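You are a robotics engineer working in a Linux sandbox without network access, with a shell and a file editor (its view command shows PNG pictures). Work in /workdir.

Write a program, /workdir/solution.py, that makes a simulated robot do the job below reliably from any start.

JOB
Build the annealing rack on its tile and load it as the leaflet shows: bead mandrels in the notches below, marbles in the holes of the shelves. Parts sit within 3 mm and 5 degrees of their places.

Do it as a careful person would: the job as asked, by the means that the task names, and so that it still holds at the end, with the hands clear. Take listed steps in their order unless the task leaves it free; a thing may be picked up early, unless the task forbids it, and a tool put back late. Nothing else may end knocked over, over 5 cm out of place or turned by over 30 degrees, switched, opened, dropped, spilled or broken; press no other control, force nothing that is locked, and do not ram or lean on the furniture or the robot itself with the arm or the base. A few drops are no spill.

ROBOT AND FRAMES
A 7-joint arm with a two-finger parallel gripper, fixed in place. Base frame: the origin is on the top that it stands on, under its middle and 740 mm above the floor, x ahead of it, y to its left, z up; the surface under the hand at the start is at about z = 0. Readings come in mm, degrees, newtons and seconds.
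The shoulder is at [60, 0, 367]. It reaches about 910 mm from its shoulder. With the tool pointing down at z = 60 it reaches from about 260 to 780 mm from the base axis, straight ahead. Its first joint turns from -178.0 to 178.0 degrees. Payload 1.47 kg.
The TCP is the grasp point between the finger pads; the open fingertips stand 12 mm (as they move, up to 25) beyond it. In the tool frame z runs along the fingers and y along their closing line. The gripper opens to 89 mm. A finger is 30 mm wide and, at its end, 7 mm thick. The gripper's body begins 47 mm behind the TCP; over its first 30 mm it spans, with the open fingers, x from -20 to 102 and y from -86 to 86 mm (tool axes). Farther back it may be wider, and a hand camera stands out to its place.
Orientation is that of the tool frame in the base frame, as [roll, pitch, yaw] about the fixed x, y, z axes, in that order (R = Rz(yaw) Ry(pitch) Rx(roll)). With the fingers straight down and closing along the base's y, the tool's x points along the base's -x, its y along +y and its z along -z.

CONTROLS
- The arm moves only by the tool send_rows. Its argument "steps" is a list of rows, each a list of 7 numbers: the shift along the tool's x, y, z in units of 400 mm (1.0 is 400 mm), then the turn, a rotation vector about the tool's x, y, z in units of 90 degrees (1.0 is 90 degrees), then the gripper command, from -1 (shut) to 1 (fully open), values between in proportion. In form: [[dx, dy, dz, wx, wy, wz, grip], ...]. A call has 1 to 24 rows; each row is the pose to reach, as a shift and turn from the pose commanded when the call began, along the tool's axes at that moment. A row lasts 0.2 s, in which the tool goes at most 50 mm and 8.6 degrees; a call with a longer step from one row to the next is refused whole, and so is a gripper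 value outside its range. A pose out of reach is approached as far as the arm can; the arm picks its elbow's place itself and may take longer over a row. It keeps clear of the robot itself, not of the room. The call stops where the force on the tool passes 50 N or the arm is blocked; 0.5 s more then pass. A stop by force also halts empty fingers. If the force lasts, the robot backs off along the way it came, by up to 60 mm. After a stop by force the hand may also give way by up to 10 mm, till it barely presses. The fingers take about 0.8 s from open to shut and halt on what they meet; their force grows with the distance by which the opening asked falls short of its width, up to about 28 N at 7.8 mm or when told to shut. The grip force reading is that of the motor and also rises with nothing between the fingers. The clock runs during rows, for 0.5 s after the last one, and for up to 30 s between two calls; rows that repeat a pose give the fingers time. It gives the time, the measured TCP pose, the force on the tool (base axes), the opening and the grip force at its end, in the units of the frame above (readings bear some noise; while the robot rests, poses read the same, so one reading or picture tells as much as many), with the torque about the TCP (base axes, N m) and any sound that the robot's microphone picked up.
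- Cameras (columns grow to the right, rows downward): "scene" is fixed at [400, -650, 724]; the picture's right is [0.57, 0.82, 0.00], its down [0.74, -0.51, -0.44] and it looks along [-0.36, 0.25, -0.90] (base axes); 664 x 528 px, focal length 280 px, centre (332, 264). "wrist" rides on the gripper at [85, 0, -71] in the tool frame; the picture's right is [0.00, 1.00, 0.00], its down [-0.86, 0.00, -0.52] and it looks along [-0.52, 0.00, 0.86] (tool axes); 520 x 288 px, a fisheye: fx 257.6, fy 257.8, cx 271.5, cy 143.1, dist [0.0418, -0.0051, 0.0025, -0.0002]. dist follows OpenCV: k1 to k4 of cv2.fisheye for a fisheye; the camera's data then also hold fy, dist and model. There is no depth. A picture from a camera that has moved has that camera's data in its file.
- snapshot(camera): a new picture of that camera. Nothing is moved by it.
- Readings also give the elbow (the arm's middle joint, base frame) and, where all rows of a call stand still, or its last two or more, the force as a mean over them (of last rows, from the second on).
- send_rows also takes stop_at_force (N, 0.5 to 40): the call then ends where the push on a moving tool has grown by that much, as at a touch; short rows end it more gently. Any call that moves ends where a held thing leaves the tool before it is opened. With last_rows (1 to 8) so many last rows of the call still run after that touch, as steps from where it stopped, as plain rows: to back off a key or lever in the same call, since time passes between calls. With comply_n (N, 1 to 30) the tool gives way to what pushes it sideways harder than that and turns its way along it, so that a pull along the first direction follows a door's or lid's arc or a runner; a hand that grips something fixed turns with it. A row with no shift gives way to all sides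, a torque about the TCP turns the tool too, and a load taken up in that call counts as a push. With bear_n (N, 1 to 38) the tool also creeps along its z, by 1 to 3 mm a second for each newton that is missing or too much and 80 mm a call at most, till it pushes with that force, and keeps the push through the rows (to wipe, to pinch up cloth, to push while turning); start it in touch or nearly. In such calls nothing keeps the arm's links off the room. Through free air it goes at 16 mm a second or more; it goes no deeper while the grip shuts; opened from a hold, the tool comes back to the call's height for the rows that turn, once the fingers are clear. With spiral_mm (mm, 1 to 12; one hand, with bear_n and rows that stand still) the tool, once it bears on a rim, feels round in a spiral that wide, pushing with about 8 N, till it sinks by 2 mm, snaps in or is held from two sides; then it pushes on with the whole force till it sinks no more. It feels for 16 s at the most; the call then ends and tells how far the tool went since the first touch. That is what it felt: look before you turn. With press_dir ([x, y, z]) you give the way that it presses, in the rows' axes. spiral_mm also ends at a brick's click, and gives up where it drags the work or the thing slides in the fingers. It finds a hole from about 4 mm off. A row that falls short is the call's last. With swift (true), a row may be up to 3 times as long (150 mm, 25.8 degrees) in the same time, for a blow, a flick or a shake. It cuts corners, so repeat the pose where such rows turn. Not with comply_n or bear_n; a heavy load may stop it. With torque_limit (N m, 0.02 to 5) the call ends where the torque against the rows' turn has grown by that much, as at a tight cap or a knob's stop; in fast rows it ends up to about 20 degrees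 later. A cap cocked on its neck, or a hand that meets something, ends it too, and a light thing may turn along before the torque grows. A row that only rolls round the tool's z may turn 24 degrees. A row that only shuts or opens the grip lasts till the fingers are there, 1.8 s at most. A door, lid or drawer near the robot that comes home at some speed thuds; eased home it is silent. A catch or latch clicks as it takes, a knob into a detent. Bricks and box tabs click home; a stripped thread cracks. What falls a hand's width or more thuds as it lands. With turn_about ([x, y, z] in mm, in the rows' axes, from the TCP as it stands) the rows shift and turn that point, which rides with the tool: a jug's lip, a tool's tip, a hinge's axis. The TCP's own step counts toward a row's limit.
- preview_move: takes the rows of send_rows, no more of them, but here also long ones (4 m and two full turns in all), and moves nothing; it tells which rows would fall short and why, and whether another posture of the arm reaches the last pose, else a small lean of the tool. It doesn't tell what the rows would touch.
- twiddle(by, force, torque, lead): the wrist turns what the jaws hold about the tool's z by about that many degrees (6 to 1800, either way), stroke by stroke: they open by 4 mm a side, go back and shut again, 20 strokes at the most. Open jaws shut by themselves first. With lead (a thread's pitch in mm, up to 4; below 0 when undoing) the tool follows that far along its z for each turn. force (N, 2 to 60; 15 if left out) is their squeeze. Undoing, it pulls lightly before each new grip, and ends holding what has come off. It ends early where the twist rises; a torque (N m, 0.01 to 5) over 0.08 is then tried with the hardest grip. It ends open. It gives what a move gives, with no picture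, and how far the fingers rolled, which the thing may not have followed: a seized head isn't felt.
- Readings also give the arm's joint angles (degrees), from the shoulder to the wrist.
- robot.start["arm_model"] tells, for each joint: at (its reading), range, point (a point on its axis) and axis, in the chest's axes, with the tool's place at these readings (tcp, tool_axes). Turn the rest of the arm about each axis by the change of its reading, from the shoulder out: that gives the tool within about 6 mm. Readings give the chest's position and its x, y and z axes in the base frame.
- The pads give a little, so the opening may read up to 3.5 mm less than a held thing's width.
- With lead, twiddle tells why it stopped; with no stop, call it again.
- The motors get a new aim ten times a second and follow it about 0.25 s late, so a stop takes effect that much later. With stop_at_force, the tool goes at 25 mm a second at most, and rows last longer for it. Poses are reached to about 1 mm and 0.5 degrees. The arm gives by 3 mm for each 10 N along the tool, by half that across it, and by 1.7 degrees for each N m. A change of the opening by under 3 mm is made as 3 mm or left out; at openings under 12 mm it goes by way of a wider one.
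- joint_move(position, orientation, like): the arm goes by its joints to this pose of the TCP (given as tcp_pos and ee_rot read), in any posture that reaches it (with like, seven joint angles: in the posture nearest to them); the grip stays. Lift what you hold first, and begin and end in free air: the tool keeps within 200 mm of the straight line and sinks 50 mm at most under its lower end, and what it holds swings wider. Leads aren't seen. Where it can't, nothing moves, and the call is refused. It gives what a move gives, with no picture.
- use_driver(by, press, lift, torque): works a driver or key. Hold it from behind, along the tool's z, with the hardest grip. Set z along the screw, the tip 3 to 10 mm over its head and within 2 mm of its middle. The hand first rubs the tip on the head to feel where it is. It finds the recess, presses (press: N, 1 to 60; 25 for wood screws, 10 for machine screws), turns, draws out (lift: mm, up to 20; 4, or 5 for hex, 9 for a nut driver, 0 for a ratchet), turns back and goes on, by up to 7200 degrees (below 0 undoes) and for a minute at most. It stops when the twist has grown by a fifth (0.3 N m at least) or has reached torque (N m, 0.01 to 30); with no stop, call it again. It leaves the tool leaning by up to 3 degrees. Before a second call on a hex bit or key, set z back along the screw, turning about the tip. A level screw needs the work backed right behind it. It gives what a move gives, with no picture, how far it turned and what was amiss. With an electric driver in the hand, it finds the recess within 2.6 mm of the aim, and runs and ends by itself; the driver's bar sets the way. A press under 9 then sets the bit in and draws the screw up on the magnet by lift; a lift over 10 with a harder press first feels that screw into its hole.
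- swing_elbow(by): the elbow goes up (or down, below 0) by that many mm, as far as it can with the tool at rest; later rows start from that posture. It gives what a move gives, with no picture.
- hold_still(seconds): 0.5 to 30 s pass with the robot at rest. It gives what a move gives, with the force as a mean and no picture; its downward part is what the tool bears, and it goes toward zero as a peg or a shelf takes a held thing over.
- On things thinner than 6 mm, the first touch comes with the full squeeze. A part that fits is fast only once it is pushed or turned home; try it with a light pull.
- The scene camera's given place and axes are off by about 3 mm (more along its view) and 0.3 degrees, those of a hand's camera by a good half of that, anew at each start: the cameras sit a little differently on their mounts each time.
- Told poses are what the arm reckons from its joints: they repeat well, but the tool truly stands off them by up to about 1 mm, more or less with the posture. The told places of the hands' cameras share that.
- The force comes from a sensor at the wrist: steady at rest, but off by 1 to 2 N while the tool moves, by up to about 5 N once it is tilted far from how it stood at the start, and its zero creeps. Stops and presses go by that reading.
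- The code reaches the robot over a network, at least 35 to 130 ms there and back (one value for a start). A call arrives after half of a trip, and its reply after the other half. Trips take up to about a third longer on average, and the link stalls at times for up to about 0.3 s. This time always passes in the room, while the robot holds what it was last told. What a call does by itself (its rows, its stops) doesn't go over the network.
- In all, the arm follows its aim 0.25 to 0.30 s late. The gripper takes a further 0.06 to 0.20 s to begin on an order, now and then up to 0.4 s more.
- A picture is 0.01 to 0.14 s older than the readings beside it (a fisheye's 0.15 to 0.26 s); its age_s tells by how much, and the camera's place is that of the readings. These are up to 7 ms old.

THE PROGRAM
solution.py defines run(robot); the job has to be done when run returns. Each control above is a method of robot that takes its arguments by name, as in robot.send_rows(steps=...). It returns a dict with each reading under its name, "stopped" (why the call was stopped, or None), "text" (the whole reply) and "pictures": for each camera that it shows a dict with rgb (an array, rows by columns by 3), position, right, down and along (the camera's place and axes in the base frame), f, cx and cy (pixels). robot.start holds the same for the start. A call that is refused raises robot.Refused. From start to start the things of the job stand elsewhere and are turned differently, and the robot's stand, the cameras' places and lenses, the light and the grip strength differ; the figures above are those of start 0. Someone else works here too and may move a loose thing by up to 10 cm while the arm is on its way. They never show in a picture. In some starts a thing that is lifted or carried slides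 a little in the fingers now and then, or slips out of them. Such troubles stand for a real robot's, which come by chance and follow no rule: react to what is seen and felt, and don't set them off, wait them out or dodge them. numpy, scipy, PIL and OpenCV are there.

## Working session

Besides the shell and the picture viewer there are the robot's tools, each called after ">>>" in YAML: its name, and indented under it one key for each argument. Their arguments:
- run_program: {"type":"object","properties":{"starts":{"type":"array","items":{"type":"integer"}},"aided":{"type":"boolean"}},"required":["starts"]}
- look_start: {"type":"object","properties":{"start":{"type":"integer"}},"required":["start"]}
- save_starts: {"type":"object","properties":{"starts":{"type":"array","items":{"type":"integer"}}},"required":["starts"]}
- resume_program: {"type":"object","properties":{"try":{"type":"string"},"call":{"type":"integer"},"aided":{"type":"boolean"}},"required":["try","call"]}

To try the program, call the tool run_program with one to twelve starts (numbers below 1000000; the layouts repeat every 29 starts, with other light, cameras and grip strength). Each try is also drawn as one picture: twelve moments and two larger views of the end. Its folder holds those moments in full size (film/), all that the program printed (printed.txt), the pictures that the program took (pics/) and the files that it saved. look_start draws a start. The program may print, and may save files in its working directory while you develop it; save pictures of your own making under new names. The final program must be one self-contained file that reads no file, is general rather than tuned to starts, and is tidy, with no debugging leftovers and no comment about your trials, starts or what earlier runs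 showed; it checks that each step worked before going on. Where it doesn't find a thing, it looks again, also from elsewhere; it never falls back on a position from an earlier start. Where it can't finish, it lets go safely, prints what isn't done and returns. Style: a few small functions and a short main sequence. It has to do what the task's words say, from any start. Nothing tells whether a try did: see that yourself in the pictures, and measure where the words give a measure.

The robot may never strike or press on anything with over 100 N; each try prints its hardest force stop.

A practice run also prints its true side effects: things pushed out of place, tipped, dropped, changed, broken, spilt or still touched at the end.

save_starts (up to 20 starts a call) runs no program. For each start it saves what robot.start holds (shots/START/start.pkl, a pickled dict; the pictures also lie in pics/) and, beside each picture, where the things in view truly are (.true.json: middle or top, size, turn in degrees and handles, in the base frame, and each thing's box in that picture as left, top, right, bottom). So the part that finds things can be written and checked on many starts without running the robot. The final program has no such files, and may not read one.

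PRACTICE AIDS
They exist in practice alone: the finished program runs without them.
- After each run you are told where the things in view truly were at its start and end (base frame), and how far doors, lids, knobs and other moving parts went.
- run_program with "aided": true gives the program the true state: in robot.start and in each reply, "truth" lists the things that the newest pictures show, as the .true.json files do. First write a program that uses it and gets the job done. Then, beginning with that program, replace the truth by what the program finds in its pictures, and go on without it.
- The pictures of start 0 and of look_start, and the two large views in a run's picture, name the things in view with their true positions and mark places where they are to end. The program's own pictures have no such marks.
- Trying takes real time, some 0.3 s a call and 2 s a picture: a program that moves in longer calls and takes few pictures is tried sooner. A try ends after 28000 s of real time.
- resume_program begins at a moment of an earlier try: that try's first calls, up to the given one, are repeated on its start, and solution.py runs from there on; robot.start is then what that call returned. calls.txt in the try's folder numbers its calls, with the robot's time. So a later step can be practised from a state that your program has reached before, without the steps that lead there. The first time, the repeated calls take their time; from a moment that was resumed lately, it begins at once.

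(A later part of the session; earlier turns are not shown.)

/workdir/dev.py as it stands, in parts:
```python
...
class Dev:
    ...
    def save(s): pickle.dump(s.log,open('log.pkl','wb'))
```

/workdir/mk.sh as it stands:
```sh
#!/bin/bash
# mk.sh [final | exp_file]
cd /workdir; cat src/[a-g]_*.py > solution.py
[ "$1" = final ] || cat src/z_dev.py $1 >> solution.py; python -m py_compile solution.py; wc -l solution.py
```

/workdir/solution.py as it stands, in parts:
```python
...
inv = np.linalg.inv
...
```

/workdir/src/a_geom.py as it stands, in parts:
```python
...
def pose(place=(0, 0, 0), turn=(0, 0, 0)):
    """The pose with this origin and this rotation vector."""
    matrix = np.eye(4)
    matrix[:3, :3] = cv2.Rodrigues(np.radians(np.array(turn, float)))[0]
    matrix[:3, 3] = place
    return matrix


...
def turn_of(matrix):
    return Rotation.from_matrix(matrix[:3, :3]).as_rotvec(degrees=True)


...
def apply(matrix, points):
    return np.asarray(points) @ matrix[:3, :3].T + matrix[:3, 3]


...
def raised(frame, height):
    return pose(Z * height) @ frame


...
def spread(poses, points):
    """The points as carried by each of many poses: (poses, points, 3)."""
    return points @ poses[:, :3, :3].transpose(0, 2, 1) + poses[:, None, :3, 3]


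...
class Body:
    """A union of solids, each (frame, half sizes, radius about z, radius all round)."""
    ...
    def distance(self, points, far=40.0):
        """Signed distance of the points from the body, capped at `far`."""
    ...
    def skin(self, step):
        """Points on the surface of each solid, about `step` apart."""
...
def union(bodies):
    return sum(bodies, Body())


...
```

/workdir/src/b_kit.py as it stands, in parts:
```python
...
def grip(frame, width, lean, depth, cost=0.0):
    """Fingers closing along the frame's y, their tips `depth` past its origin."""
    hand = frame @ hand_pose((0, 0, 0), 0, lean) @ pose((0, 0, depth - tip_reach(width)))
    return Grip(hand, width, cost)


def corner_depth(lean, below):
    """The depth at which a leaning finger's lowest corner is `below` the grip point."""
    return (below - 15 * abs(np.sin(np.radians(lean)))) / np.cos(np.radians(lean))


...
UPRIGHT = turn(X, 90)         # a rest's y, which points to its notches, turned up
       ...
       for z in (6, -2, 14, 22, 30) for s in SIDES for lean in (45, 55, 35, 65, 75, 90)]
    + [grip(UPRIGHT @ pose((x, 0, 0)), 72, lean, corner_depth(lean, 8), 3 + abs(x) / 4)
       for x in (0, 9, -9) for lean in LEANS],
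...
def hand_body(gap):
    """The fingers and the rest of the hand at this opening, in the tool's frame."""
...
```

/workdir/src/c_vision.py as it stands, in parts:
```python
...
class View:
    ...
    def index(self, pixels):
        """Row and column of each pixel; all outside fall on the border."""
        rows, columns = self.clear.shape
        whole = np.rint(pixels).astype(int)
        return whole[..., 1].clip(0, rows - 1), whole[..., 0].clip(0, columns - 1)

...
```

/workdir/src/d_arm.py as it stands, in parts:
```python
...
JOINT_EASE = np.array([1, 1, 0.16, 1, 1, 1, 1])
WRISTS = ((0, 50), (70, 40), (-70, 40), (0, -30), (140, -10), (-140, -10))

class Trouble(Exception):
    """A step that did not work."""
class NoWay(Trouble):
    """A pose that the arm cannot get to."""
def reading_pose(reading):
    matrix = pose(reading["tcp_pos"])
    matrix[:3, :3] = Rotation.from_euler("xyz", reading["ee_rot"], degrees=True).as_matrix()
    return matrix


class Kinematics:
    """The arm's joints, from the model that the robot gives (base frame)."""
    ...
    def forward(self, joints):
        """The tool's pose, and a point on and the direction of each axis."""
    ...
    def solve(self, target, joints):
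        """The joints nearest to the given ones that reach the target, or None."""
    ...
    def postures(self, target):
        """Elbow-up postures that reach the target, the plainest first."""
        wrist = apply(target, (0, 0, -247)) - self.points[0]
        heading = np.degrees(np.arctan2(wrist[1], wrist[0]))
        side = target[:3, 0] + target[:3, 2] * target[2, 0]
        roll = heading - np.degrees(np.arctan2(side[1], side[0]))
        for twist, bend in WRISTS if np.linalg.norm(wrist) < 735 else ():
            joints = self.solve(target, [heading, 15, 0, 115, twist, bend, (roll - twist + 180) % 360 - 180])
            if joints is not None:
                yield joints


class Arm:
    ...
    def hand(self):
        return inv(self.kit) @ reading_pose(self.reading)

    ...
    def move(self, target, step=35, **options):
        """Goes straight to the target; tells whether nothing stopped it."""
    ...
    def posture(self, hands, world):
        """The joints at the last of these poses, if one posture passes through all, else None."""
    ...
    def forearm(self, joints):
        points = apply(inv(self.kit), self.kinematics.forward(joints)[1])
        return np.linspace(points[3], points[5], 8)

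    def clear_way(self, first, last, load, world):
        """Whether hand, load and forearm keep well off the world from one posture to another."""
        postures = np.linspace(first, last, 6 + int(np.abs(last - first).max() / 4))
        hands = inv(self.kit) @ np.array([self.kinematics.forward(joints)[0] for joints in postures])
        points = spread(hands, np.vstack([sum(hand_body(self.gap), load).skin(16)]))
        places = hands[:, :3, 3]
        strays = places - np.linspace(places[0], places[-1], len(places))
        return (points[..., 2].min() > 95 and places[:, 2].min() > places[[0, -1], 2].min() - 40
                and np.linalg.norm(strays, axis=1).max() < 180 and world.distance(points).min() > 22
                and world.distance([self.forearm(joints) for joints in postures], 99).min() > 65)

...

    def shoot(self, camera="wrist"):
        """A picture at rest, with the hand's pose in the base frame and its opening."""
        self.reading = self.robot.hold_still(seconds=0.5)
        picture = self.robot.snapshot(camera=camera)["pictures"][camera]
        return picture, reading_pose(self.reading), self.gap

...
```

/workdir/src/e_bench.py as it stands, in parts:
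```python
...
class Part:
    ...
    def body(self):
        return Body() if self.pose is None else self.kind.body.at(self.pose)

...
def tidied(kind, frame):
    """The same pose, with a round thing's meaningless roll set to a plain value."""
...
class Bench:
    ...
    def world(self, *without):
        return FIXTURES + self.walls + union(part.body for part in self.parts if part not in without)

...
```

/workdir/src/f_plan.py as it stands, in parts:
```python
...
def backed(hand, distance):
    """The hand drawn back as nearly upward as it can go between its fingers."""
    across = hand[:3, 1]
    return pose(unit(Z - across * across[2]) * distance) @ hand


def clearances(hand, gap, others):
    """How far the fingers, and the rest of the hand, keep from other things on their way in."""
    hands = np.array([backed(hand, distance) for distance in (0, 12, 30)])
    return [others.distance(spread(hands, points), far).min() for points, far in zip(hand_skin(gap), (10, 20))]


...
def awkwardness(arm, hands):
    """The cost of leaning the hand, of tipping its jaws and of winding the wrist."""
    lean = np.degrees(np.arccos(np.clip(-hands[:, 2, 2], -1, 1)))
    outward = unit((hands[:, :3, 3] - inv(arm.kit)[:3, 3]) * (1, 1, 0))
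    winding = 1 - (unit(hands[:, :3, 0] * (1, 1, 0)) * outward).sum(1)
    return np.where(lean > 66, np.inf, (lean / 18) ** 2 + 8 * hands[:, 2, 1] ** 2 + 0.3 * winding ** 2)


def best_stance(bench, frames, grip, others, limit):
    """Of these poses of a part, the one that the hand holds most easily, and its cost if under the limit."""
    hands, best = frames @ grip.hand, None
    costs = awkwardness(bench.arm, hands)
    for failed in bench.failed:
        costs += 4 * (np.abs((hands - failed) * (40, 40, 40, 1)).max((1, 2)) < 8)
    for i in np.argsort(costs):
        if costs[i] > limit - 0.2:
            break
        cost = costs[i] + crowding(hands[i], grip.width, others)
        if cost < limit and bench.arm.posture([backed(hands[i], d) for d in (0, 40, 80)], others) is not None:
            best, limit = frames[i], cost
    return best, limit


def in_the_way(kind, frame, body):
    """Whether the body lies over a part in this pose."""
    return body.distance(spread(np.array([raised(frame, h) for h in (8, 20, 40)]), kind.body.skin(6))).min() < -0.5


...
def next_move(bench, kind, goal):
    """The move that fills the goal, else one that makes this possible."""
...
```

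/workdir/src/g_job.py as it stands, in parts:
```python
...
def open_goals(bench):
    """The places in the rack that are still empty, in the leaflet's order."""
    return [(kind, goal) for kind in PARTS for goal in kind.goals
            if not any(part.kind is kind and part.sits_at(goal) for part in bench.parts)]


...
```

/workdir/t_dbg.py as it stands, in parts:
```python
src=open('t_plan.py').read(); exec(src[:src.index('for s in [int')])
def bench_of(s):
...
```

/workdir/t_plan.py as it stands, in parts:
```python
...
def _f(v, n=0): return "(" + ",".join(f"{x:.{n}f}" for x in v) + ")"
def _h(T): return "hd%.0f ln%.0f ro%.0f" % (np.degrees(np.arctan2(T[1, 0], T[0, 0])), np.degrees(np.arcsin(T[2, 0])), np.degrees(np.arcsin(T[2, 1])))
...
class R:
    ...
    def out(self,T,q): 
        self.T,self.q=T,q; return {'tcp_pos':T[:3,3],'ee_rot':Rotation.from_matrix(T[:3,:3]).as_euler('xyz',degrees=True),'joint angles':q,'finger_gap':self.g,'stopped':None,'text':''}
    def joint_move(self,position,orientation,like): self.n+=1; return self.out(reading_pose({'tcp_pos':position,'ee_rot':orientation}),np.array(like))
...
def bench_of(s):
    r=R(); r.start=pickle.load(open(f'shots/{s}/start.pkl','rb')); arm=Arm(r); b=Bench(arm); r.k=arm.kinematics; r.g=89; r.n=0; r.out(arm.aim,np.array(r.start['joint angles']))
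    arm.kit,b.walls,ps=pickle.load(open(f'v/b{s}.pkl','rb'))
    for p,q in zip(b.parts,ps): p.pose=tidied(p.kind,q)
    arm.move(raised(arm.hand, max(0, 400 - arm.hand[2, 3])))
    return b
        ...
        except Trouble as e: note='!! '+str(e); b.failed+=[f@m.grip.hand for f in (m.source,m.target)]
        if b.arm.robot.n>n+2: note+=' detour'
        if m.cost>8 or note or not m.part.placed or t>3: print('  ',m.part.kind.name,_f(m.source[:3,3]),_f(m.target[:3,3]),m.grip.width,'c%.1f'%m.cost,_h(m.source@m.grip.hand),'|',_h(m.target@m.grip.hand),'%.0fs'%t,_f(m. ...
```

```bash
cd /workdir && python - <<'E'
import re
p='src/d_arm.py'; s=open(p).read()
a=s.index('    def clear_way('); b=s.index('    def shoot(')
new='''    def hands_between(self, first, last):
        postures = np.linspace(first, last, 6 + int(np.abs(last - first).max() / 4))
        return postures, inv(self.kit) @ np.array([self.kinematics.forward(joints)[0] for joints in postures])

    def clear_way(self, first, last, load, world):
        """Whether hand, load and forearm keep well off the world from one posture to another."""
        postures, hands = self.hands_between(first, last)
        points = spread(hands, sum(hand_body(self.gap), load).skin(16))
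        return (points[..., 2].min() > 95 and world.distance(points).min() > 22
                and world.distance([self.forearm(joints) for joints in postures], 99).min() > 65)

    def route(self, target, onward, load, world):
        """A pose over the hand, one over the target, and postures that lead clear from one to the other."""
        for tucked, lift in itertools.product((False, True), (0, 20, 40, 65, 90, 120, 160, 220)):
            level = min(self.hand[2, 3], target[2, 3]) + lift
            start, end = (raised(hand, max(0, level - hand[2, 3])) for hand in (self.hand, target))
            way = [self.kinematics.solve(self.kit @ start, self.reading["joint angles"]),
                   self.posture([*onward, target, end], world)]
            if way[0] is None or way[1] is None:
                continue
            if tucked:
                way[1:1] = [np.r_[joints[0], TUCKED, joints[4:]] for joints in way]
            if all(self.clear_way(*leg, load, world) for leg in zip(way, way[1:])):
                return start, end, way
        raise NoWay("there is no clear way")

    def swing(self, first, last):
        """Goes by the joints from one posture to another, in pieces if that is a wide arc."""
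        postures, hands = self.hands_between(first, last)
        places = hands[:, :3, 3]
        strays = np.linalg.norm(places - np.linspace(places[0], places[-1], len(places)), axis=1)
        if strays.max() > 150 or places[:, 2].min() < places[[0, -1], 2].min() - 35:
            self.swing(first, (first + last) / 2)
            self.swing((first + last) / 2, last)
            return
        aim = self.kit @ hands[-1]
        angles = Rotation.from_matrix(aim[:3, :3]).as_euler("xyz", degrees=True)
        try:
            self.reading = self.robot.joint_move(
                position=aim[:3, 3].tolist(), orientation=angles.tolist(), like=last.tolist())
        except self.robot.Refused as refusal:
            raise NoWay(str(refusal)) from refusal
        self.aim = reading_pose(self.reading) if self.reading["stopped"] else aim
        if self.reading["stopped"]:
            raise Trouble("stopped on the way")

    def travel(self, target, world, load=Body(), onward=()):
        """Goes up, across and down to the target, in a posture that leads on to the `onward` poses."""
        start, end, way = self.route(target, onward, load, world)
        if start[2, 3] > self.hand[2, 3] + 1 and not self.move(start):
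            raise Trouble("stopped on the way up")
        for leg in zip(way, way[1:]):
            self.swing(*leg)
        if end[2, 3] > target[2, 3] + 1 and not self.move(target, 15, stop_at_force=8):
            raise Trouble("stopped on the way down")

'''
s=s[:a]+new+s[b:]
s=s.replace("WRISTS = (","TUCKED = (-15, 0, 85)         # joints 2 to 4 when the hand is high over the table\nWRISTS = (")
s=s.replace("""            if joints is not None:
                yield joints""","""            if joints is not None and abs(joints[2]) < 55:
                yield joints""")
open(p,'w').write(s)
p='src/f_plan.py'; s=open(p).read()
old='''        if cost < limit and bench.arm.posture([backed(hands[i], d) for d in (0, 40, 80)], others) is not None:
            best, limit = frames[i], cost
'''
new='''        joints = bench.arm.posture([backed(hands[i], d) for d in (0, 40, 80)], others) if cost < limit else None
        if joints is not None and (cost := cost + (joints[2] / 30) ** 2 + (joints[4] / 90) ** 2) < limit:
            best, limit = frames[i], cost
'''
assert old in s
s=s.replace(old,new); open(p,'w').write(s)
p='t_plan.py'; s=open(p).read()
s=s.replace("r.k=arm.kinematics;","r.k=Kinematics(r.start); r.k.low=r.k.low-7; r.k.high=r.k.high+7;")
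s=s.replace("if b.arm.robot.n>n+2: note+=' detour'","if b.arm.robot.n>n+2: note+=' legs%d'%(b.arm.robot.n-n)")
open(p,'w').write(s)
E
cat ds.py | head -20
export OMP_NUM_THREADS=1 OPENBLAS_NUM_THREADS=1
(timeout 550 python t_plan.py 3 11 16 0 > a.txt 2>&1 &  timeout 550 python t_plan.py 5 13 25 6 > b.txt 2>&1; wait); cut -c1-170 a.txt b.txt
```

```text
for f in ('a_geom','b_kit','c_vision','d_arm'): exec(open(f'src/{f}.py').read())
import pickle,time,sys
from PIL import Image
STARTS=(0,3,5,9,11,13,14,18,23,24)
def load(s): return pickle.load(open(f'runs/007_start{s}/log.pkl','rb'))
def mkview(e,K,C=np.eye(4),white=(0,0,0)):
    return View(e['cam'],inv(K)@camera_pose(e['cam'])@C,hand_body(e['gap'])[0].at(inv(K)@e['tool']),white)
def draw(view,items,sc=2):
    im=cv2.resize(view.picture['rgb'],None,fx=sc,fy=sc,interpolation=cv2.INTER_CUBIC); im=(255*(im/255.)**.75).astype(np.uint8)
    for outline,frame,col in items:
        p,f=(a[0] for a in contour(outline,apply(inv(frame),view.eye)[None]))
        for u in view.project(apply(frame,p[f])): 
            if np.abs(u).max()<2000: cv2.circle(im,tuple(np.rint((u+.5)*sc-.5).astype(int)),1 if sc>1 else 0,col,-1)
    return im
HOME=union(k.body.at(h) for k in (SHELF,MARBLE,MANDREL,REST) for h in k.homes)
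def prepared(s,tags=('survey',)):
    L=load(s); K=L[0]['K']
    V=[mkview(e,K) for e in L if e['tag']=='survey']; c0=V[0].camera
    F,sh2=fit(KIT_OUTLINE,FIXTURES,pose(),V,HOME,(5,5,.05,.02,.02,1,2,2,4,.3,.3,.3),(8,6,4,2.5,1.5,1.5))
    C=inv(c0)@V[0].camera; K=K@F
S 3
   rest (-217,-20,35) (0,40,37) 12 c0.7 hd-90 ln0 ro-0 | hd180 ln-0 ro0 0s   legs3
   post (167,-23,28) (380,-110,36) 22 c17.9 hd-180 ln-28 ro0 | hd-165 ln55 ro0 39s  
   rest (120,12,30) (440,-70,6) 36 c22.8 hd89 ln0 ro-34 | hd135 ln0 ro0 12s (28,20,-1,152,-94,32,-106) 
   rest (440,-70,6) (220,-150,84) 36 c17.9 hd135 ln45 ro0 | hd0 ln-45 ro0 7s  
   rest (220,-150,84) (0,-40,37) 12 c19.8 hd90 ln-60 ro0 | hd180 ln30 ro-0 0s (21,18,1,164,158,62,-1)  legs3
   post (211,84,50) (91,-40,56) 22 c4.8 hd-45 ln15 ro0 | hd180 ln15 ro0 2s  !! there is no clear way
   post (211,84,50) (91,-40,56) 22 c4.8 hd150 ln-15 ro-0 | hd180 ln-15 ro0 2s (-20,17,0,159,-135,-18,-169)  legs3
S 11
   post (100,137,11) (380,-90,36) 22 c24.0 hd-88 ln-25 ro0 | hd165 ln65 ro0 2s  
   shelf (-278,-40,32) (0,-40,88) 50 c11.7 hd-86 ln15 ro13 | hd-176 ln15 ro14 0s  
S 16
   rest (216,-20,35) (0,40,37) 12 c0.6 hd-90 ln-0 ro0 | hd180 ln-0 ro0 0s   legs3
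  !! no post can be taken
S 0
   post (205,125,11) (-440,-150,10) 72 c6.9 hd-77 ln-0 ro0 | hd-90 ln0 ro0 5s  
   post (-440,-150,10) (-360,-170,36) 22 c16.9 hd0 ln45 ro0 | hd-90 ln-45 ro0 1s  
   post (-33,137,11) (-380,-170,36) 22 c21.8 hd99 ln35 ro-0 | hd-75 ln-55 ro0 2s  
   post (25,137,17) (-380,-170,10) 22 c5.0 hd-88 ln1 ro0 | hd-90 ln15 ro-0 3s  
   post (-380,-170,10) (-440,-90,36) 22 c16.4 hd-90 ln-45 ro0 | hd-105 ln45 ro0 1s   legs3
S 5
   rest (-217,-20,35) (0,40,37) 12 c0.7 hd-90 ln0 ro-0 | hd180 ln-0 ro0 0s   legs4
   rest (128,-247,6) (400,-110,6) 36 c18.9 hd-176 ln-0 ro-0 | hd90 ln0 ro0 14s   legs3
   rest (400,-110,6) (440,-170,70) 36 c18.6 hd90 ln45 ro0 | hd0 ln-45 ro0 9s   legs3
   rest (440,-170,70) (440,-90,18) 12 c18.9 hd90 ln-45 ro0 | hd0 ln45 ro0 4s (35,10,19,164,-167,39,-7)  legs4
   post (39,150,11) (380,-170,36) 22 c23.8 hd87 ln25 ro-0 | hd-90 ln-65 ro0 2s  
   post (-65,147,11) (380,-170,10) 22 c7.2 hd-91 ln0 ro0 | hd-90 ln0 ro0 3s  
      row out of reach (28,-2,-8,156,-170,19,174)
   post (380,-170,10) (220,-170,50) 22 c16.3 hd-90 ln-45 ro0 | hd-120 ln45 ro0 1s   legs3
      row out of reach (6,5,13,156,-171,26,174)
S 13
   mandrel (-70,-130,34) (54,0,46) 20 c10.6 hd-179 ln5 ro30 | hd-90 ln-0 ro0 0s  
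   post (252,146,11) (440,-170,36) 22 c17.2 hd87 ln35 ro0 | hd-90 ln-55 ro0 1s  
   post (88,145,11) (440,-110,36) 22 c24.9 hd-86 ln-25 ro0 | hd180 ln65 ro0 2s  
S 25
   post (76,143,11) (380,-150,10) 22 c9.3 hd-90 ln0 ro0 | hd-90 ln0 ro0 8s  
   post (380,-150,10) (440,-170,36) 22 c17.2 hd-90 ln35 ro-0 | hd-90 ln-55 ro0 5s (7,26,-15,150,162,32,-166)  legs3
  !! no post can be taken
S 6
   post (-96,137,11) (380,-170,36) 22 c21.8 hd-105 ln-25 ro0 | hd165 ln65 ro0 2s  
   post (254,147,11) (440,-170,36) 22 c17.5 hd90 ln35 ro0 | hd-90 ln-55 ro0 1s  
   shelf (-278,-40,32) (0,-40,88) 50 c17.0 hd-86 ln14 ro17 | hd-176 ln14 ro17 1s  
```

```bash
cd /workdir && cat t_why.py t_dbg.py | head -60; cat tab.py | head -30; cat mkb.py
```

```text
src=open('t_dbg.py').read(); exec(src[:src.index("if __name__")])
def stuck(s):
    b=bench_of(s)
    for i in range(30):
        if not open_goals(b): return b,None
        try: m=next_move(b,*open_goals(b)[0])
        except Trouble as e: return b,open_goals(b)[0]
        m.part.pose=tidied(m.part.kind,m.target)
if __name__=='__main__':
  for s in map(int,sys.argv[2:]):
    b,g=stuck(s)
    if g is None: print('S',s,'ok'); continue
    print('S',s,'base',_f(inv(b.arm.kit)[:3,3]),g[0].name)
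    for p in b.parts:
        if p.kind is g[0] and not p.placed:
            print('  ',_f(p.pose[:3,3]),_f(p.pose[:3,2],2),'wall %.1f'%b.walls.distance(apply(p.pose,p.kind.body.skin(4))).min(), 'covered',in_the_way(p.kind,p.pose,union(o.body for o in b.parts if o is not p)))
            why(b,p,p.pose@np.array(p.kind.symmetries),int(sys.argv[1]),lambda g:g.cost>=1 or p.kind is not POST)
src=open('t_plan.py').read(); exec(src[:src.index('for s in [int')])
def bench_of(s):
    r=R(); r.start=pickle.load(open(f'shots/{s}/start.pkl','rb')); arm=Arm(r); b=Bench(arm)
    arm.kit,b.walls,ps=pickle.load(open(f'v/b{s}.pkl','rb'))
    for p,q in zip(b.parts,ps): p.pose=tidied(p.kind,q)
    return b
def why(b,p,frames,n=12,sel=lambda g:True):
    o=b.world(p); out=[]
    for g in p.kind.grips:
        if not sel(g): continue
        H=np.array(frames)@g.hand; c=awkwardness(b.arm,H)
        for h,ci in zip(H,c):
            if ci<99: out.append((ci+g.cost,g,h))
    for c,g,h in sorted(out,key=lambda r:r[0])[:n]:
        q=b.arm.kinematics.posture(b.arm.kit@h)
        print('   c%.1f w%d'%(c,g.width),_f(h[:3,3]),_h(h),_f(clearances(h,g.width+6,o),1),None if q is None else _f(q),b.arm.posture(h,o) is not None,b.arm.posture(backed(h,80),o) is not None)
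if __name__=='__main__':
  for s in (9,11,14):
    b=bench_of(s); print('S',s,'base',_f(inv(b.arm.kit)[:3,3]))
    for p in b.parts:
        if p.kind is SHELF: why(b,p,p.pose@np.array(SHELF.symmetries[::2]),5)
  for s in (3,5):
    b=bench_of(s); print('S',s,'base',_f(inv(b.arm.kit)[:3,3]))
    for p in b.parts:
        if p.kind is REST and abs(p.pose[2,1])<.9:
            why(b,p,p.pose@np.array(REST.symmetries),14,lambda g:g.width>20); F=free_places(b,p,REST.stands[1]); print([_f(f[:3,3]) for f in F]); why(b,p,F[:2],8,lambda g:g.width>20)
import json,numpy as np,pickle,sys
def things(s):
    T=[]
    for c in('scene','wrist'):
        for t in json.load(open(f'shots/{s}/pics/000_{c}.true.json'))['things']:
            if not any(u['name']==t['name'] and u['centre']==t['centre'] for u in T): T.append(t)
    return T
def frame(T):
    m=np.array([t['centre'][:2] for t in T if 'marble' in t['name']])
    sh=np.array([t['centre'][:2] for t in T if 'shelf' in t['name']])
    c=sh.mean(0); y=c-m.mean(0); 
    x=sh[1]-sh[0]; x/=np.linalg.norm(x)
    if x[0]*y[1]-x[1]*y[0]<0: x=-x
    y=np.array([-x[1],x[0]])
    return c+y*40,x,y
if __name__=='__main__':
  for s in range(35):
    T=things(s); o,x,y=frame(T); a=np.degrees(np.arctan2(x[1],x[0]))
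    d=pickle.load(open(f'shots/{s}/start.pkl','rb'))
    L=lambda p:(round(float((np.array(p[:2])-o)@x)),round(float((np.array(p[:2])-o)@y)),round(float(p[2])))
    print(f"S{s} o={o.round()} a={a:.1f} base={L([0,0,0])[:2]} tcp={L(d['tcp_pos'])} yaw={(d['ee_rot'][2]-a+180)%360-180:.0f} cam={L(d['pictures']['scene']['position'])} n={len(T)}")
    if s<29:
      print('    ',' '.join(f"{t['name'].split()[-1][0].upper()}{L(t['centre'])}y{(t['yaw']-a+180)%360-180:.0f}t{t['tilt']}" for t in T if 'post' in t['name'] or 'rest' in t['name']))
    if s in(0,1,5): print('    ',[(t['name'].split()[-1],L(t['centre'])) for t in T if not('post' in t['name'] or 'rest' in t['name'])])
# benches from the truth for the layouts without a survey
src=open('t_plan.py').read(); exec(src[:src.index('for s in [int')])
import tab
for s in [int(a) for a in sys.argv[1:]]:
    if os.path.exists(f'v/b{s}.pkl'): continue
    T=tab.things(s); o,x,y=tab.frame(T); a=np.degrees(np.arctan2(x[1],x[0]))
    r=R(); r.start=pickle.load(open(f'shots/{s}/start.pkl','rb')); arm=Arm(r); b=Bench(arm); arm.kit=pose((*o,0),Z*a)
    V=[View(p,inv(arm.kit)@camera_pose(p)) for p in [r.start['pictures']['scene']]]
    t=grid(np.linspace(-70,70,8),(-20,0,20),[30.]); w=np.median(V[0].tones[V[0].index(V[0].project(t))],0)
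    V=[View(p,inv(arm.kit)@camera_pose(p),white=w) for p in [r.start['pictures']['scene']]]
    lf,sh=leaflet_in(V)
    for kind,n in ((REST,'rest'),(POST,'post')):
        for p,t in zip([p for p in b.parts if p.kind is kind],[t for t in T if n in t['name']]):
            p.pose=tidied(kind,pose(apply(inv(arm.kit),t['centre']),Z*(t['yaw']-a))@turn(X,t['tilt'])@(UPRIGHT if kind is REST else pose()))
    print(s,'%.2f'%sh,None if lf is None else (_f(lf[:3,3]),_f(turn_of(lf))))
    b.walls=(LEAFLET.body.at(lf) if sh>.3 else LEAFLET.body.at(pose((0,180,6),X*60)))+ROBOT_STAND.at(inv(arm.kit))
    pickle.dump((arm.kit,b.walls,[p.pose for p in b.parts]),open(f'v/b{s}.pkl','wb'))
```

```bash
cd /workdir && ls shots/16 shots/16/pics shots/25/pics; python - <<'E'
from PIL import Image
a=[Image.open(f'shots/{s}/pics/000_scene.png') for s in (16,25)]
W=Image.new('RGB',(1328,528))
for i,x in enumerate(a): W.paste(x,(664*i,0))
W.save('v/a.png')
E
```

```text
shots/16:
pics
start.pkl

shots/16/pics:
000_scene.json
000_scene.png
000_scene.true.json
000_wrist.json
000_wrist.png
000_wrist.true.json

shots/25/pics:
000_scene.json
000_scene.png
000_scene.true.json
000_wrist.json
000_wrist.png
000_wrist.true.json
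```

View /workdir/v/a.png

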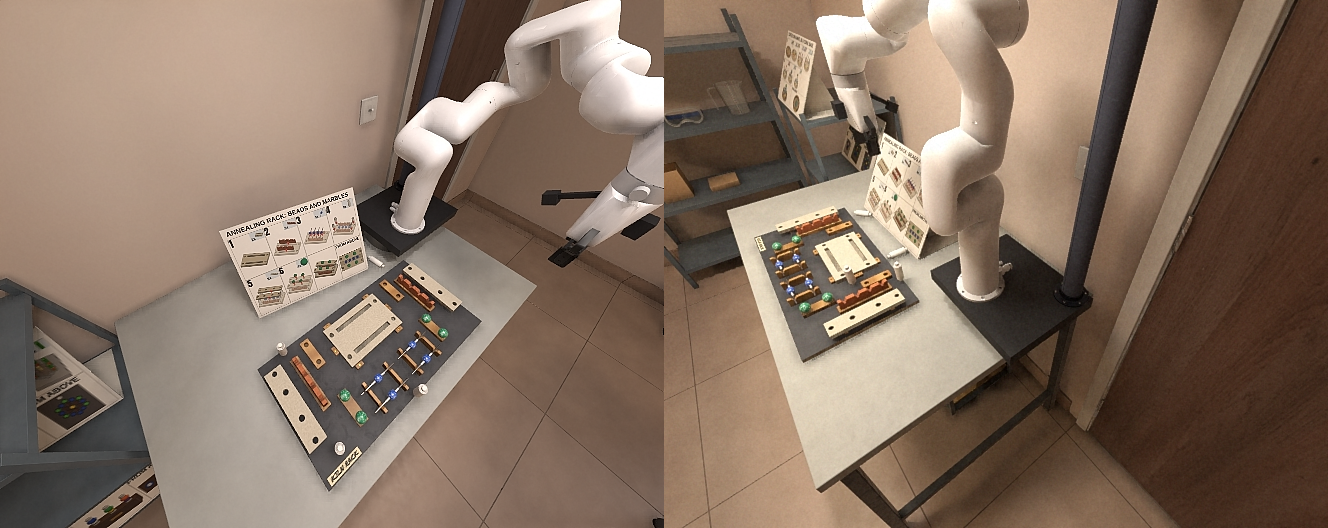

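```bash
cd /workdir && python tab.py | head -58 | cut -c1-230
```

```text
S0 o=[ 360. -287.] a=0.0 base=(-360, 287) tcp=(-309, -112, 290) yaw=180 cam=(40, -363, 724) n=16
     R(-216, -20, 35)y90t0 R(216, -20, 35)y90t0 P(-33, 136, 11)y-171t90 P(25, 136, 16)y7t77 P(-166, 65, 54)y0t0 P(204, 124, 11)y-78t90
     [('shelf', (-278, -40, 32)), ('shelf', (278, -40, 32)), ('marble', (-166, -165, 37)), ('mandrel', (-70, -180, 33)), ('marble', (166, -165, 37)), ('mandrel', (70, -180, 33)), ('marble', (-166, -105, 37)), ('mandrel', (-70, -13
S1 o=[ 514. -108.] a=135.0 base=(440, 287) tcp=(274, -185, 276) yaw=45 cam=(-197, 358, 564) n=16
     R(-216, -19, 35)y90t0 R(216, -19, 35)y90t0 P(-131, -218, 50)y-19t0 P(133, -24, 50)y100t0 P(-250, -178, 50)y174t0 P(29, 142, 11)y5t90
     [('shelf', (-278, -40, 32)), ('shelf', (278, -40, 32)), ('marble', (-166, -164, 37)), ('mandrel', (-70, -180, 33)), ('marble', (166, -164, 37)), ('mandrel', (70, -180, 33)), ('marble', (-166, -105, 37)), ('mandrel', (-70, -13
S2 o=[ 479. -144.] a=135.1 base=(441, 236) tcp=(256, -123, 362) yaw=45 cam=(616, -506, 564) n=16
     R(-216, -20, 35)y90t0 R(216, -20, 35)y90t0 P(75, 97, 50)y27t0 P(164, -203, 50)y92t0 P(-141, 149, 11)y-177t90 P(181, -38, 50)y100t0
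S3 o=[443. -38.] a=135.0 base=(340, 287) tcp=(-19, -5, 339) yaw=45 cam=(538, -222, 724) n=16
     R(-216, -20, 35)y90t0 R(120, 12, 29)y-91t55 P(53, 94, 50)y-20t0 P(211, 84, 50)y12t0 P(-204, 80, 50)y159t0 P(168, -23, 28)y-95t82
S4 o=[490. 237.] a=180.0 base=(490, 237) tcp=(79, 25, 341) yaw=0 cam=(90, -263, 564) n=16
     R(-216, -20, 35)y90t0 R(216, -20, 35)y90t0 P(-194, -216, 50)y81t0 P(169, -49, 50)y135t0 P(-148, -21, 50)y50t0 P(-57, 94, 50)y-177t0
S5 o=[ 479. -144.] a=135.1 base=(441, 236) tcp=(105, -83, 314) yaw=45 cam=(758, -153, 564) n=16
     R(-216, -20, 35)y90t0 R(128, -248, 6)y-176t90 P(39, 148, 11)y-4t90 P(-64, 145, 11)y179t90 P(136, 46, 50)y146t0 P(226, -210, 50)y87t0
     [('shelf', (-278, -40, 32)), ('shelf', (278, -40, 32)), ('marble', (-166, -165, 37)), ('mandrel', (-70, -181, 33)), ('marble', (166, -166, 37)), ('mandrel', (70, -180, 33)), ('marble', (-165, -105, 37)), ('mandrel', (-70, -13
S6 o=[ 237. -490.] a=90.0 base=(490, 237) tcp=(74, 280, 296) yaw=90 cam=(-160, 17, 724) n=16
     R(-216, -20, 35)y90t0 R(216, -20, 35)y90t0 P(-162, -41, 50)y28t0 P(146, -39, 50)y172t0 P(-96, 137, 11)y165t90 P(254, 147, 11)y0t90
S7 o=[479. -73.] a=135.1 base=(390, 287) tcp=(284, -237, 347) yaw=45 cam=(-246, 358, 564) n=16
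     R(-39, 108, 18)y1t0 R(216, -20, 35)y90t0 P(-178, -213, 50)y-31t0 P(160, -59, 50)y118t0 P(-215, -153, 50)y79t0 P(167, 65, 54)y-0t0
S8 o=[ 287. -440.] a=90.0 base=(440, 287) tcp=(48, 284, 316) yaw=90 cam=(-210, -113, 564) n=16
     R(-216, -20, 35)y90t0 R(216, -20, 35)y90t0 P(-137, -21, 50)y-101t0 P(99, 97, 50)y-103t0 P(-220, 86, 50)y-89t0 P(201, -219, 25)y0t90
S9 o=[ 514. -179.] a=135.0 base=(490, 237) tcp=(85, 305, 281) yaw=45 cam=(667, -505, 724) n=16
     R(-196, 41, 32)y91t0 R(294, -164, 32)y179t0 P(-154, -42, 50)y-59t0 P(161, 135, 20)y-149t67 P(-222, -191, 50)y172t0 P(139, 43, 50)y75t0
S10 o=[ 514. -108.] a=135.0 base=(440, 287) tcp=(408, -146, 315) yaw=45 cam=(511, -349, 564) n=16
     R(-216, -19, 35)y90t0 R(216, -19, 35)y90t0 P(-151, -53, 50)y-154t0 P(133, 71, 50)y55t0 P(-64, 99, 50)y157t0 P(226, 80, 50)y94t0
S11 o=[ 549. -144.] a=135.0 base=(490, 287) tcp=(70, 92, 322) yaw=45 cam=(794, -328, 724) n=16
     R(-73, -218, 32)y5t0 R(216, -20, 35)y90t0 P(-170, -21, 50)y-121t0 P(138, -6, 50)y-57t0 P(-216, -47, 53)y-52t0 P(100, 135, 11)y-178t90
S12 o=[ 514. -108.] a=135.0 base=(440, 287) tcp=(194, -104, 350) yaw=45 cam=(744, -328, 564) n=16
     R(-84, -234, 18)y0t0 R(216, -19, 35)y90t0 P(-139, 12, 50)y111t0 P(242, 149, 11)y-4t90 P(-226, -146, 25)y1t90 P(228, -183, 50)y121t0
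S13 o=[ 479. -144.] a=135.1 base=(441, 236) tcp=(-13, 279, 354) yaw=45 cam=(864, -259, 724) n=16
     R(-257, -194, 32)y-27t0 R(216, -20, 35)y90t0 P(88, 145, 11)y4t90 P(150, 111, 36)y-178t0 P(-79, -93, 50)y96t0 P(252, 146, 11)y178t90
S14 o=[ 549. -144.] a=135.0 base=(490, 287) tcp=(58, 255, 352) yaw=45 cam=(-146, 357, 564) n=16
     R(-216, -20, 35)y90t0 R(216, -20, 35)y90t0 P(-214, -147, 50)y-95t0 P(-129, 178, 11)y94t90 P(-247, -191, 50)y56t0 P(186, 135, 11)y-15t90
S15 o=[ 514. -108.] a=135.0 base=(440, 287) tcp=(156, -78, 286) yaw=45 cam=(758, -102, 564) n=16
     R(-216, -19, 35)y90t0 R(216, -19, 35)y90t0 P(-100, 141, 11)y6t90 P(209, 96, 50)y132t0 P(-70, -217, 50)y-76t0 P(-45, 89, 50)y-2t0
S16 o=[ 237. -390.] a=90.0 base=(390, 237) tcp=(365, -225, 324) yaw=90 cam=(-260, -163, 724) n=16
     R(-216, -20, 35)y90t0 R(216, -20, 35)y90t0 P(-228, 90, 50)y-170t0 P(-14, -218, 50)y-7t0 P(-245, -177, 50)y-103t0 P(223, 160, 11)y-172t90
S17 o=[ 479. -214.] a=135.0 base=(490, 187) tcp=(-22, 269, 287) yaw=45 cam=(808, -202, 724) n=16
     R(-216, -20, 35)y90t0 R(216, -20, 35)y90t0 P(-278, -185, 50)y-178t0 P(135, 89, 50)y129t0 P(-166, -55, 50)y158t0 P(5, 95, 50)y-31t0
S18 o=[ 237. -390.] a=90.0 base=(390, 237) tcp=(11, 119, 260) yaw=90 cam=(-260, 17, 724) n=16
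     R(-216, -20, 35)y90t0 R(216, -20, 35)y90t0 P(-136, -21, 50)y46t0 P(174, -36, 50)y149t0 P(-118, 41, 35)y85t63 P(27, 136, 11)y-178t89
S19 o=[ 443. -108.] a=135.0 base=(390, 237) tcp=(-56, 113, 348) yaw=45 cam=(588, -272, 724) n=16
     R(-216, -19, 35)y90t0 R(216, -20, 35)y90t0 P(-180, -63, 50)y-8t0 P(62, 134, 21)y36t62 P(-209, -184, 50)y68t0 P(138, -30, 50)y44t0
S20 o=[ 237. -490.] a=90.0 base=(490, 237) tcp=(376, -212, 333) yaw=90 cam=(-160, -163, 564) n=16
     R(-216, -20, 35)y90t0 R(216, -20, 35)y90t0 P(154, -26, 50)y-159t0 P(206, 143, 11)y-178t90 P(-89, 138, 11)y-1t90 P(91, -91, 50)y171t0
S21 o=[440. 287.] a=180.0 base=(440, 287) tcp=(183, -72, 288) yaw=0 cam=(220, -363, 564) n=16
     R(-216, -20, 35)y90t0 R(216, -20, 35)y90t0 P(-141, -22, 50)y-36t0 P(205, 88, 50)y-27t0 P(-48, 143, 11)y-171t90 P(172, -32, 50)y-87t0
S22 o=[ 514. -108.] a=135.0 base=(440, 287) tcp=(338, -237, 353) yaw=45 cam=(758, -102, 724) n=16
     R(-216, -19, 35)y90t0 R(216, -19, 35)y90t0 P(-279, -180, 50)y-77t0 P(264, 96, 50)y-89t0 P(-166, 145, 11)y1t90 P(48, 112, 36)y77t0
S23 o=[ 514. -108.] a=135.0 base=(440, 287) tcp=(410, -221, 320) yaw=45 cam=(758, -102, 564) n=16
     R(-216, -19, 35)y90t0 R(216, -19, 35)y90t0 P(-209, -237, 36)y151t0 P(250, 92, 50)y59t0 P(-111, 99, 50)y-25t0 P(-18, 147, 11)y177t90
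S24 o=[ 460. -187.] a=0.0 base=(-460, 187) tcp=(-218, -142, 299) yaw=180 cam=(-60, -463, 724) n=16
     R(-205, -173, 32)y86t0 R(216, -20, 35)y90t0 P(-207, 9, 47)y-121t40 P(140, -52, 50)y101t0 P(-140, 151, 11)y-177t90 P(258, -193, 50)y-86t0
S25 o=[ 287. -440.] a=90.0 base=(440, 287) tcp=(27, 152, 362) yaw=90 cam=(940, -113, 724) n=16
     R(-216, -20, 35)y90t0 R(216, -20, 35)y90t0 P(-225, 143, 11)y132t90 P(205, 95, 50)y-33t0 P(76, 143, 11)y0t90 P(131, -26, 50)y-93t0
S26 o=[ 514. -108.] a=135.0 base=(440, 287) tcp=(222, -121, 314) yaw=45 cam=(617, -455, 564) n=16
     R(-216, -19, 35)y90t0 R(216, -19, 35)y90t0 P(-216, -214, 50)y-121t0 P(217, -194, 50)y-150t0 P(130, -62, 50)y86t0 P(201, 84, 50)y108t0
S27 o=[ 514. -108.] a=135.0 base=(440, 287) tcp=(31, 310, 358) yaw=45 cam=(617, -455, 724) n=16
```

```bash
cd /workdir && cat > t_why.py <<'E'
src=open('t_plan.py').read(); exec(src[:src.index('for s in [int')])
def why(b,p,frames,n=12,sel=lambda g:True):
    o=b.world(p); out=[]
    for g in p.kind.grips:
        if not sel(g): continue
        H=np.array(frames)@g.hand; c=awkwardness(b.arm,H)
        for h,ci in zip(H,c):
            if ci<99: out.append((ci+g.cost,g,h))
    k=0; seen=set()
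    for c,g,h in sorted(out,key=lambda r:r[0]):
        key=_f(h[:3,3])+_h(h)
        if key in seen: continue
        seen.add(key)
        cl=clearances(h,min(g.width+6,89),o)
        if min(cl)<-4: continue
        q=next(b.arm.kinematics.postures(b.arm.kit@h),None)
        print('   c%.1f w%d'%(c,g.width),_f(h[:3,3]),_h(h),_f(cl,1),None if q is None else _f(q),b.arm.posture([h],o) is not None,b.arm.posture([backed(h,d) for d in (0,40,80)],o) is not None)
        k+=1
        if k>=n: break
def stuck(s):
    b=bench_of(s)
    for i in range(30):
        if not open_goals(b): return b,None
        try: m=next_move(b,*open_goals(b)[0])
        except Trouble as e: return b,open_goals(b)[0]
        m.part.pose=tidied(m.part.kind,m.target)
if __name__=='__main__':
  for s in map(int,sys.argv[2:]):
    b,g=stuck(s)
    if g is None: print('S',s,'ok'); continue
    print('S',s,'base',_f(inv(b.arm.kit)[:3,3]),g[0].name, 'leaflet',_f(b.walls.solids[0][0]@np.r_[0,-145,75,1]),_f(turn_of(b.walls.solids[0][0])))
    for p in b.parts:
        if p.kind is g[0] and not p.placed:
            print('  ',_f(p.pose[:3,3]),_f(p.pose[:3,2],2),'wall %.1f'%b.walls.distance(apply(p.pose,p.kind.body.skin(4))).min(), 'covered',in_the_way(p.kind,p.pose,union(o.body for o in b.parts if o is not p)))
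            why(b,p,p.pose@np.array(p.kind.symmetries),int(sys.argv[1]))
E
export OMP_NUM_THREADS=1 OPENBLAS_NUM_THREADS=1
(timeout 550 python t_why.py 12 16 > a.txt 2>&1 &  timeout 550 python t_why.py 12 25 > b.txt 2>&1; wait); cut -c1-170 a.txt b.txt
```

```text
S 16 base (390,237,0) post leaflet (-15,207,-1,1) (60,-5,-10)
   (223,160,11) (-0.14,0.99,0.00) wall 12.5 covered False
S 25 base (440,287,0) post leaflet (-65,172,12,1) (60,2,2)
   (-225,143,11) (0.74,0.67,0.00) wall -6.6 covered False
   c1.0 w22 (-229,139,27) hd-138 ln-0 ro0 (-3.9,-2.8) (-82,66,-0,65,-0,49,-34) True True
   c1.7 w22 (-233,136,30) hd-138 ln-15 ro0 (-2.0,9.2) None False False
   c1.8 w22 (-235,134,27) hd-138 ln-0 ro0 (0.5,1.6) (-82,68,-0,61,-0,51,-34) True True
   c2.0 w22 (-229,139,27) hd42 ln0 ro0 (-3.9,-2.8) (-83,66,-0,65,0,49,146) True True
   c2.2 w22 (-227,136,27) hd-138 ln-0 ro15 (-3.6,13.9) (-77,61,-3,78,-18,35,-16) True True
   c2.5 w22 (-239,130,30) hd-138 ln-15 ro0 (2.3,13.9) None False False
   c2.6 w22 (-241,128,27) hd-138 ln-0 ro0 (0.4,6.0) (-82,70,-0,58,-0,53,-34) True True
   c2.7 w22 (-233,136,30) hd42 ln15 ro0 (-2.0,9.2) None False False
   c2.9 w22 (-235,134,27) hd42 ln0 ro0 (0.5,1.6) (-82,67,-0,62,0,51,146) True True
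   c2.9 w22 (-230,132,30) hd-142 ln-14 ro15 (-2.9,16.1) (-74,75,-3,48,-19,65,-16) True True
   c2.9 w22 (-236,133,31) hd-138 ln-25 ro0 (1.1,12.2) None False False
   c3.0 w22 (-233,130,27) hd-138 ln-0 ro15 (-2.9,17.9) (-77,62,-3,75,-17,36,-17) True True
```

```bash
cd /workdir && python - <<'E'
p='src/d_arm.py'; s=open(p).read()
s=s.replace("WRISTS = ((0, 50), (70, 40), (-70, 40), (0, -30), (140, -10), (-140, -10))","WRISTS = ((0, 50), (0, -30), (70, 40), (-70, 40), (140, -10), (-140, -10))")
s=s.replace("if joints is not None and abs(joints[2]) < 55:","if joints is not None and abs(joints[2]) < 55 and abs(joints[4] - twist) < 70:")
open(p,'w').write(s)
p='src/f_plan.py'; s=open(p).read()
s=s.replace("(cost := cost + (joints[2] / 30) ** 2 + (joints[4] / 90) ** 2) < limit","(cost := cost + strain(joints)) < limit")
s=s.replace('''def best_stance(''','''def strain(joints):
    """The cost of twisting the upper arm and the forearm, and of a straight wrist."""
    return (joints[2] / 30) ** 2 + (joints[4] / 60) ** 2 + 300 / (joints[5] ** 2 + 30)


def best_stance(''')
open(p,'w').write(s)
p='src/b_kit.py'; s=open(p).read()
old="""    + [grip(UPRIGHT @ pose((x, 0, 0)), 72,"""
new="""    + [grip(pose((0, 0, z)), 22, s * lean, corner_depth(90 - lean, below), 4 + abs(z) / 10)
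       for z in (0, 18, 30) for s in SIDES for lean, below in ((90, 3.5), (75, 6))]
    + [grip(UPRIGHT @ pose((x, 0, 0)), 72,"""
s=s.replace(old,new)
open(p,'w').write(s)
E
export OMP_NUM_THREADS=1 OPENBLAS_NUM_THREADS=1
(timeout 550 python t_plan.py 3 11 16 0 > a.txt 2>&1 &  timeout 550 python t_plan.py 5 13 25 6 > b.txt 2>&1; wait); cut -c1-170 a.txt b.txt
```

```text
S 3
   rest (-217,-20,35) (0,40,37) 12 c1.3 hd-90 ln0 ro-0 | hd180 ln-0 ro0 0s   legs3
   post (167,-23,28) (380,-170,36) 22 c17.9 hd-180 ln-28 ro0 | hd-60 ln55 ro0 37s   legs3
   rest (120,12,30) (440,-70,6) 36 c23.6 hd89 ln0 ro-34 | hd0 ln0 ro0 13s (28,20,-1,152,-94,32,-106)  legs3
   rest (440,-70,6) (220,-150,84) 36 c18.6 hd0 ln-30 ro0 | hd0 ln60 ro0 8s  
   rest (220,-150,84) (0,-40,37) 12 c24.0 hd90 ln-60 ro0 | hd0 ln30 ro0 0s (38,18,-13,165,159,64,3) 
   post (380,-170,36) (91,40,56) 22 c0.8 hd-75 ln0 ro0 | hd180 ln0 ro0 3s  
S 11
   post (100,137,11) (440,-90,36) 22 c24.6 hd-88 ln-25 ro0 | hd165 ln65 ro0 2s  
   shelf (-278,-40,32) (0,-40,88) 50 c12.2 hd-86 ln15 ro13 | hd-176 ln15 ro14 0s  
S 16
   rest (-216,-20,35) (0,40,37) 12 c1.2 hd-90 ln-0 ro0 | hd180 ln-0 ro0 0s   legs4
  !! no post can be taken
S 0
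   post (205,125,11) (-440,-150,10) 72 c7.4 hd-77 ln-0 ro0 | hd-90 ln0 ro0 5s  
   post (-440,-150,10) (-360,-170,36) 22 c17.2 hd0 ln45 ro0 | hd-90 ln-45 ro0 1s  
   post (-33,137,11) (-380,-170,36) 22 c22.0 hd99 ln35 ro-0 | hd-75 ln-55 ro0 2s  
   post (25,137,17) (-380,-170,10) 22 c5.8 hd-88 ln-14 ro0 | hd-90 ln-0 ro0 3s  
   post (-380,-170,10) (-440,-90,36) 22 c16.5 hd-90 ln-45 ro0 | hd-105 ln45 ro0 1s   legs6
   post (-440,-90,36) (91,-40,56) 22 c0.7 hd-105 ln0 ro0 | hd0 ln0 ro0 0s   legs3
S 5
   rest (-217,-20,35) (0,40,37) 12 c1.2 hd-90 ln0 ro-0 | hd180 ln-0 ro0 0s   legs4
   rest (128,-247,6) (400,-110,6) 36 c20.0 hd-176 ln-0 ro-0 | hd90 ln0 ro0 12s   legs3
   rest (400,-110,6) (440,-170,70) 36 c19.0 hd90 ln45 ro0 | hd0 ln-45 ro0 8s   legs3
   rest (440,-170,70) (440,-90,18) 12 c24.7 hd90 ln-45 ro0 | hd180 ln45 ro-0 4s (35,10,19,164,-167,39,-7) 
   post (39,150,11) (380,-170,36) 22 c24.2 hd87 ln25 ro-0 | hd-90 ln-65 ro0 2s  
   post (-65,147,11) (380,-170,10) 22 c8.1 hd-91 ln0 ro0 | hd-90 ln0 ro0 5s  
   post (380,-170,10) (220,-170,50) 22 c16.5 hd-90 ln-45 ro0 | hd-120 ln45 ro0 1s   legs6
   post (220,-170,50) (91,-40,56) 22 c0.7 hd-120 ln0 ro0 | hd180 ln0 ro0 0s   legs3
S 13
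   mandrel (-70,-130,34) (54,0,46) 20 c11.0 hd-179 ln5 ro30 | hd-90 ln-0 ro0 0s  
   post (252,146,11) (440,-170,36) 22 c17.5 hd87 ln35 ro0 | hd-90 ln-55 ro0 1s  
   post (88,145,11) (440,-110,36) 22 c25.7 hd-86 ln-25 ro0 | hd165 ln65 ro0 2s  
S 25
   post (-225,143,11) (380,-150,10) 22 c10.2 hd-138 ln-0 ro15 | hd-90 ln-0 ro0 5s  
   post (380,-150,10) (440,-170,36) 22 c17.2 hd-90 ln-35 ro0 | hd-105 ln55 ro0 1s   legs3
   post (76,143,11) (380,-150,10) 22 c8.4 hd-90 ln0 ro-15 | hd-90 ln0 ro0 5s  
   post (380,-150,10) (440,-170,36) 22 c17.2 hd-90 ln-35 ro0 | hd-105 ln55 ro0 1s   legs3
   shelf (-278,-40,32) (0,-40,88) 50 c8.1 hd-88 ln15 ro8 | hd-178 ln15 ro8 0s  
S 6
   post (-96,137,11) (440,-170,36) 22 c22.3 hd-105 ln-25 ro0 | hd150 ln65 ro0 2s  
   post (254,147,11) (440,-170,36) 22 c17.9 hd90 ln35 ro0 | hd-90 ln-55 ro0 1s  
   shelf (-278,-40,32) (0,-40,88) 50 c17.5 hd-86 ln14 ro17 | hd-176 ln14 ro17 1s  
```

```bash
cd /workdir
./mk.sh && cat lg.sh
```

```text
1477 solution.py
#!/bin/bash
# lg.sh run : short log
grep -E "^(MOVE|STOCK|END|  !!|    (locate|lowered))" /workdir/runs/*$1*/log.txt | cut -c1-${2:-200}
```

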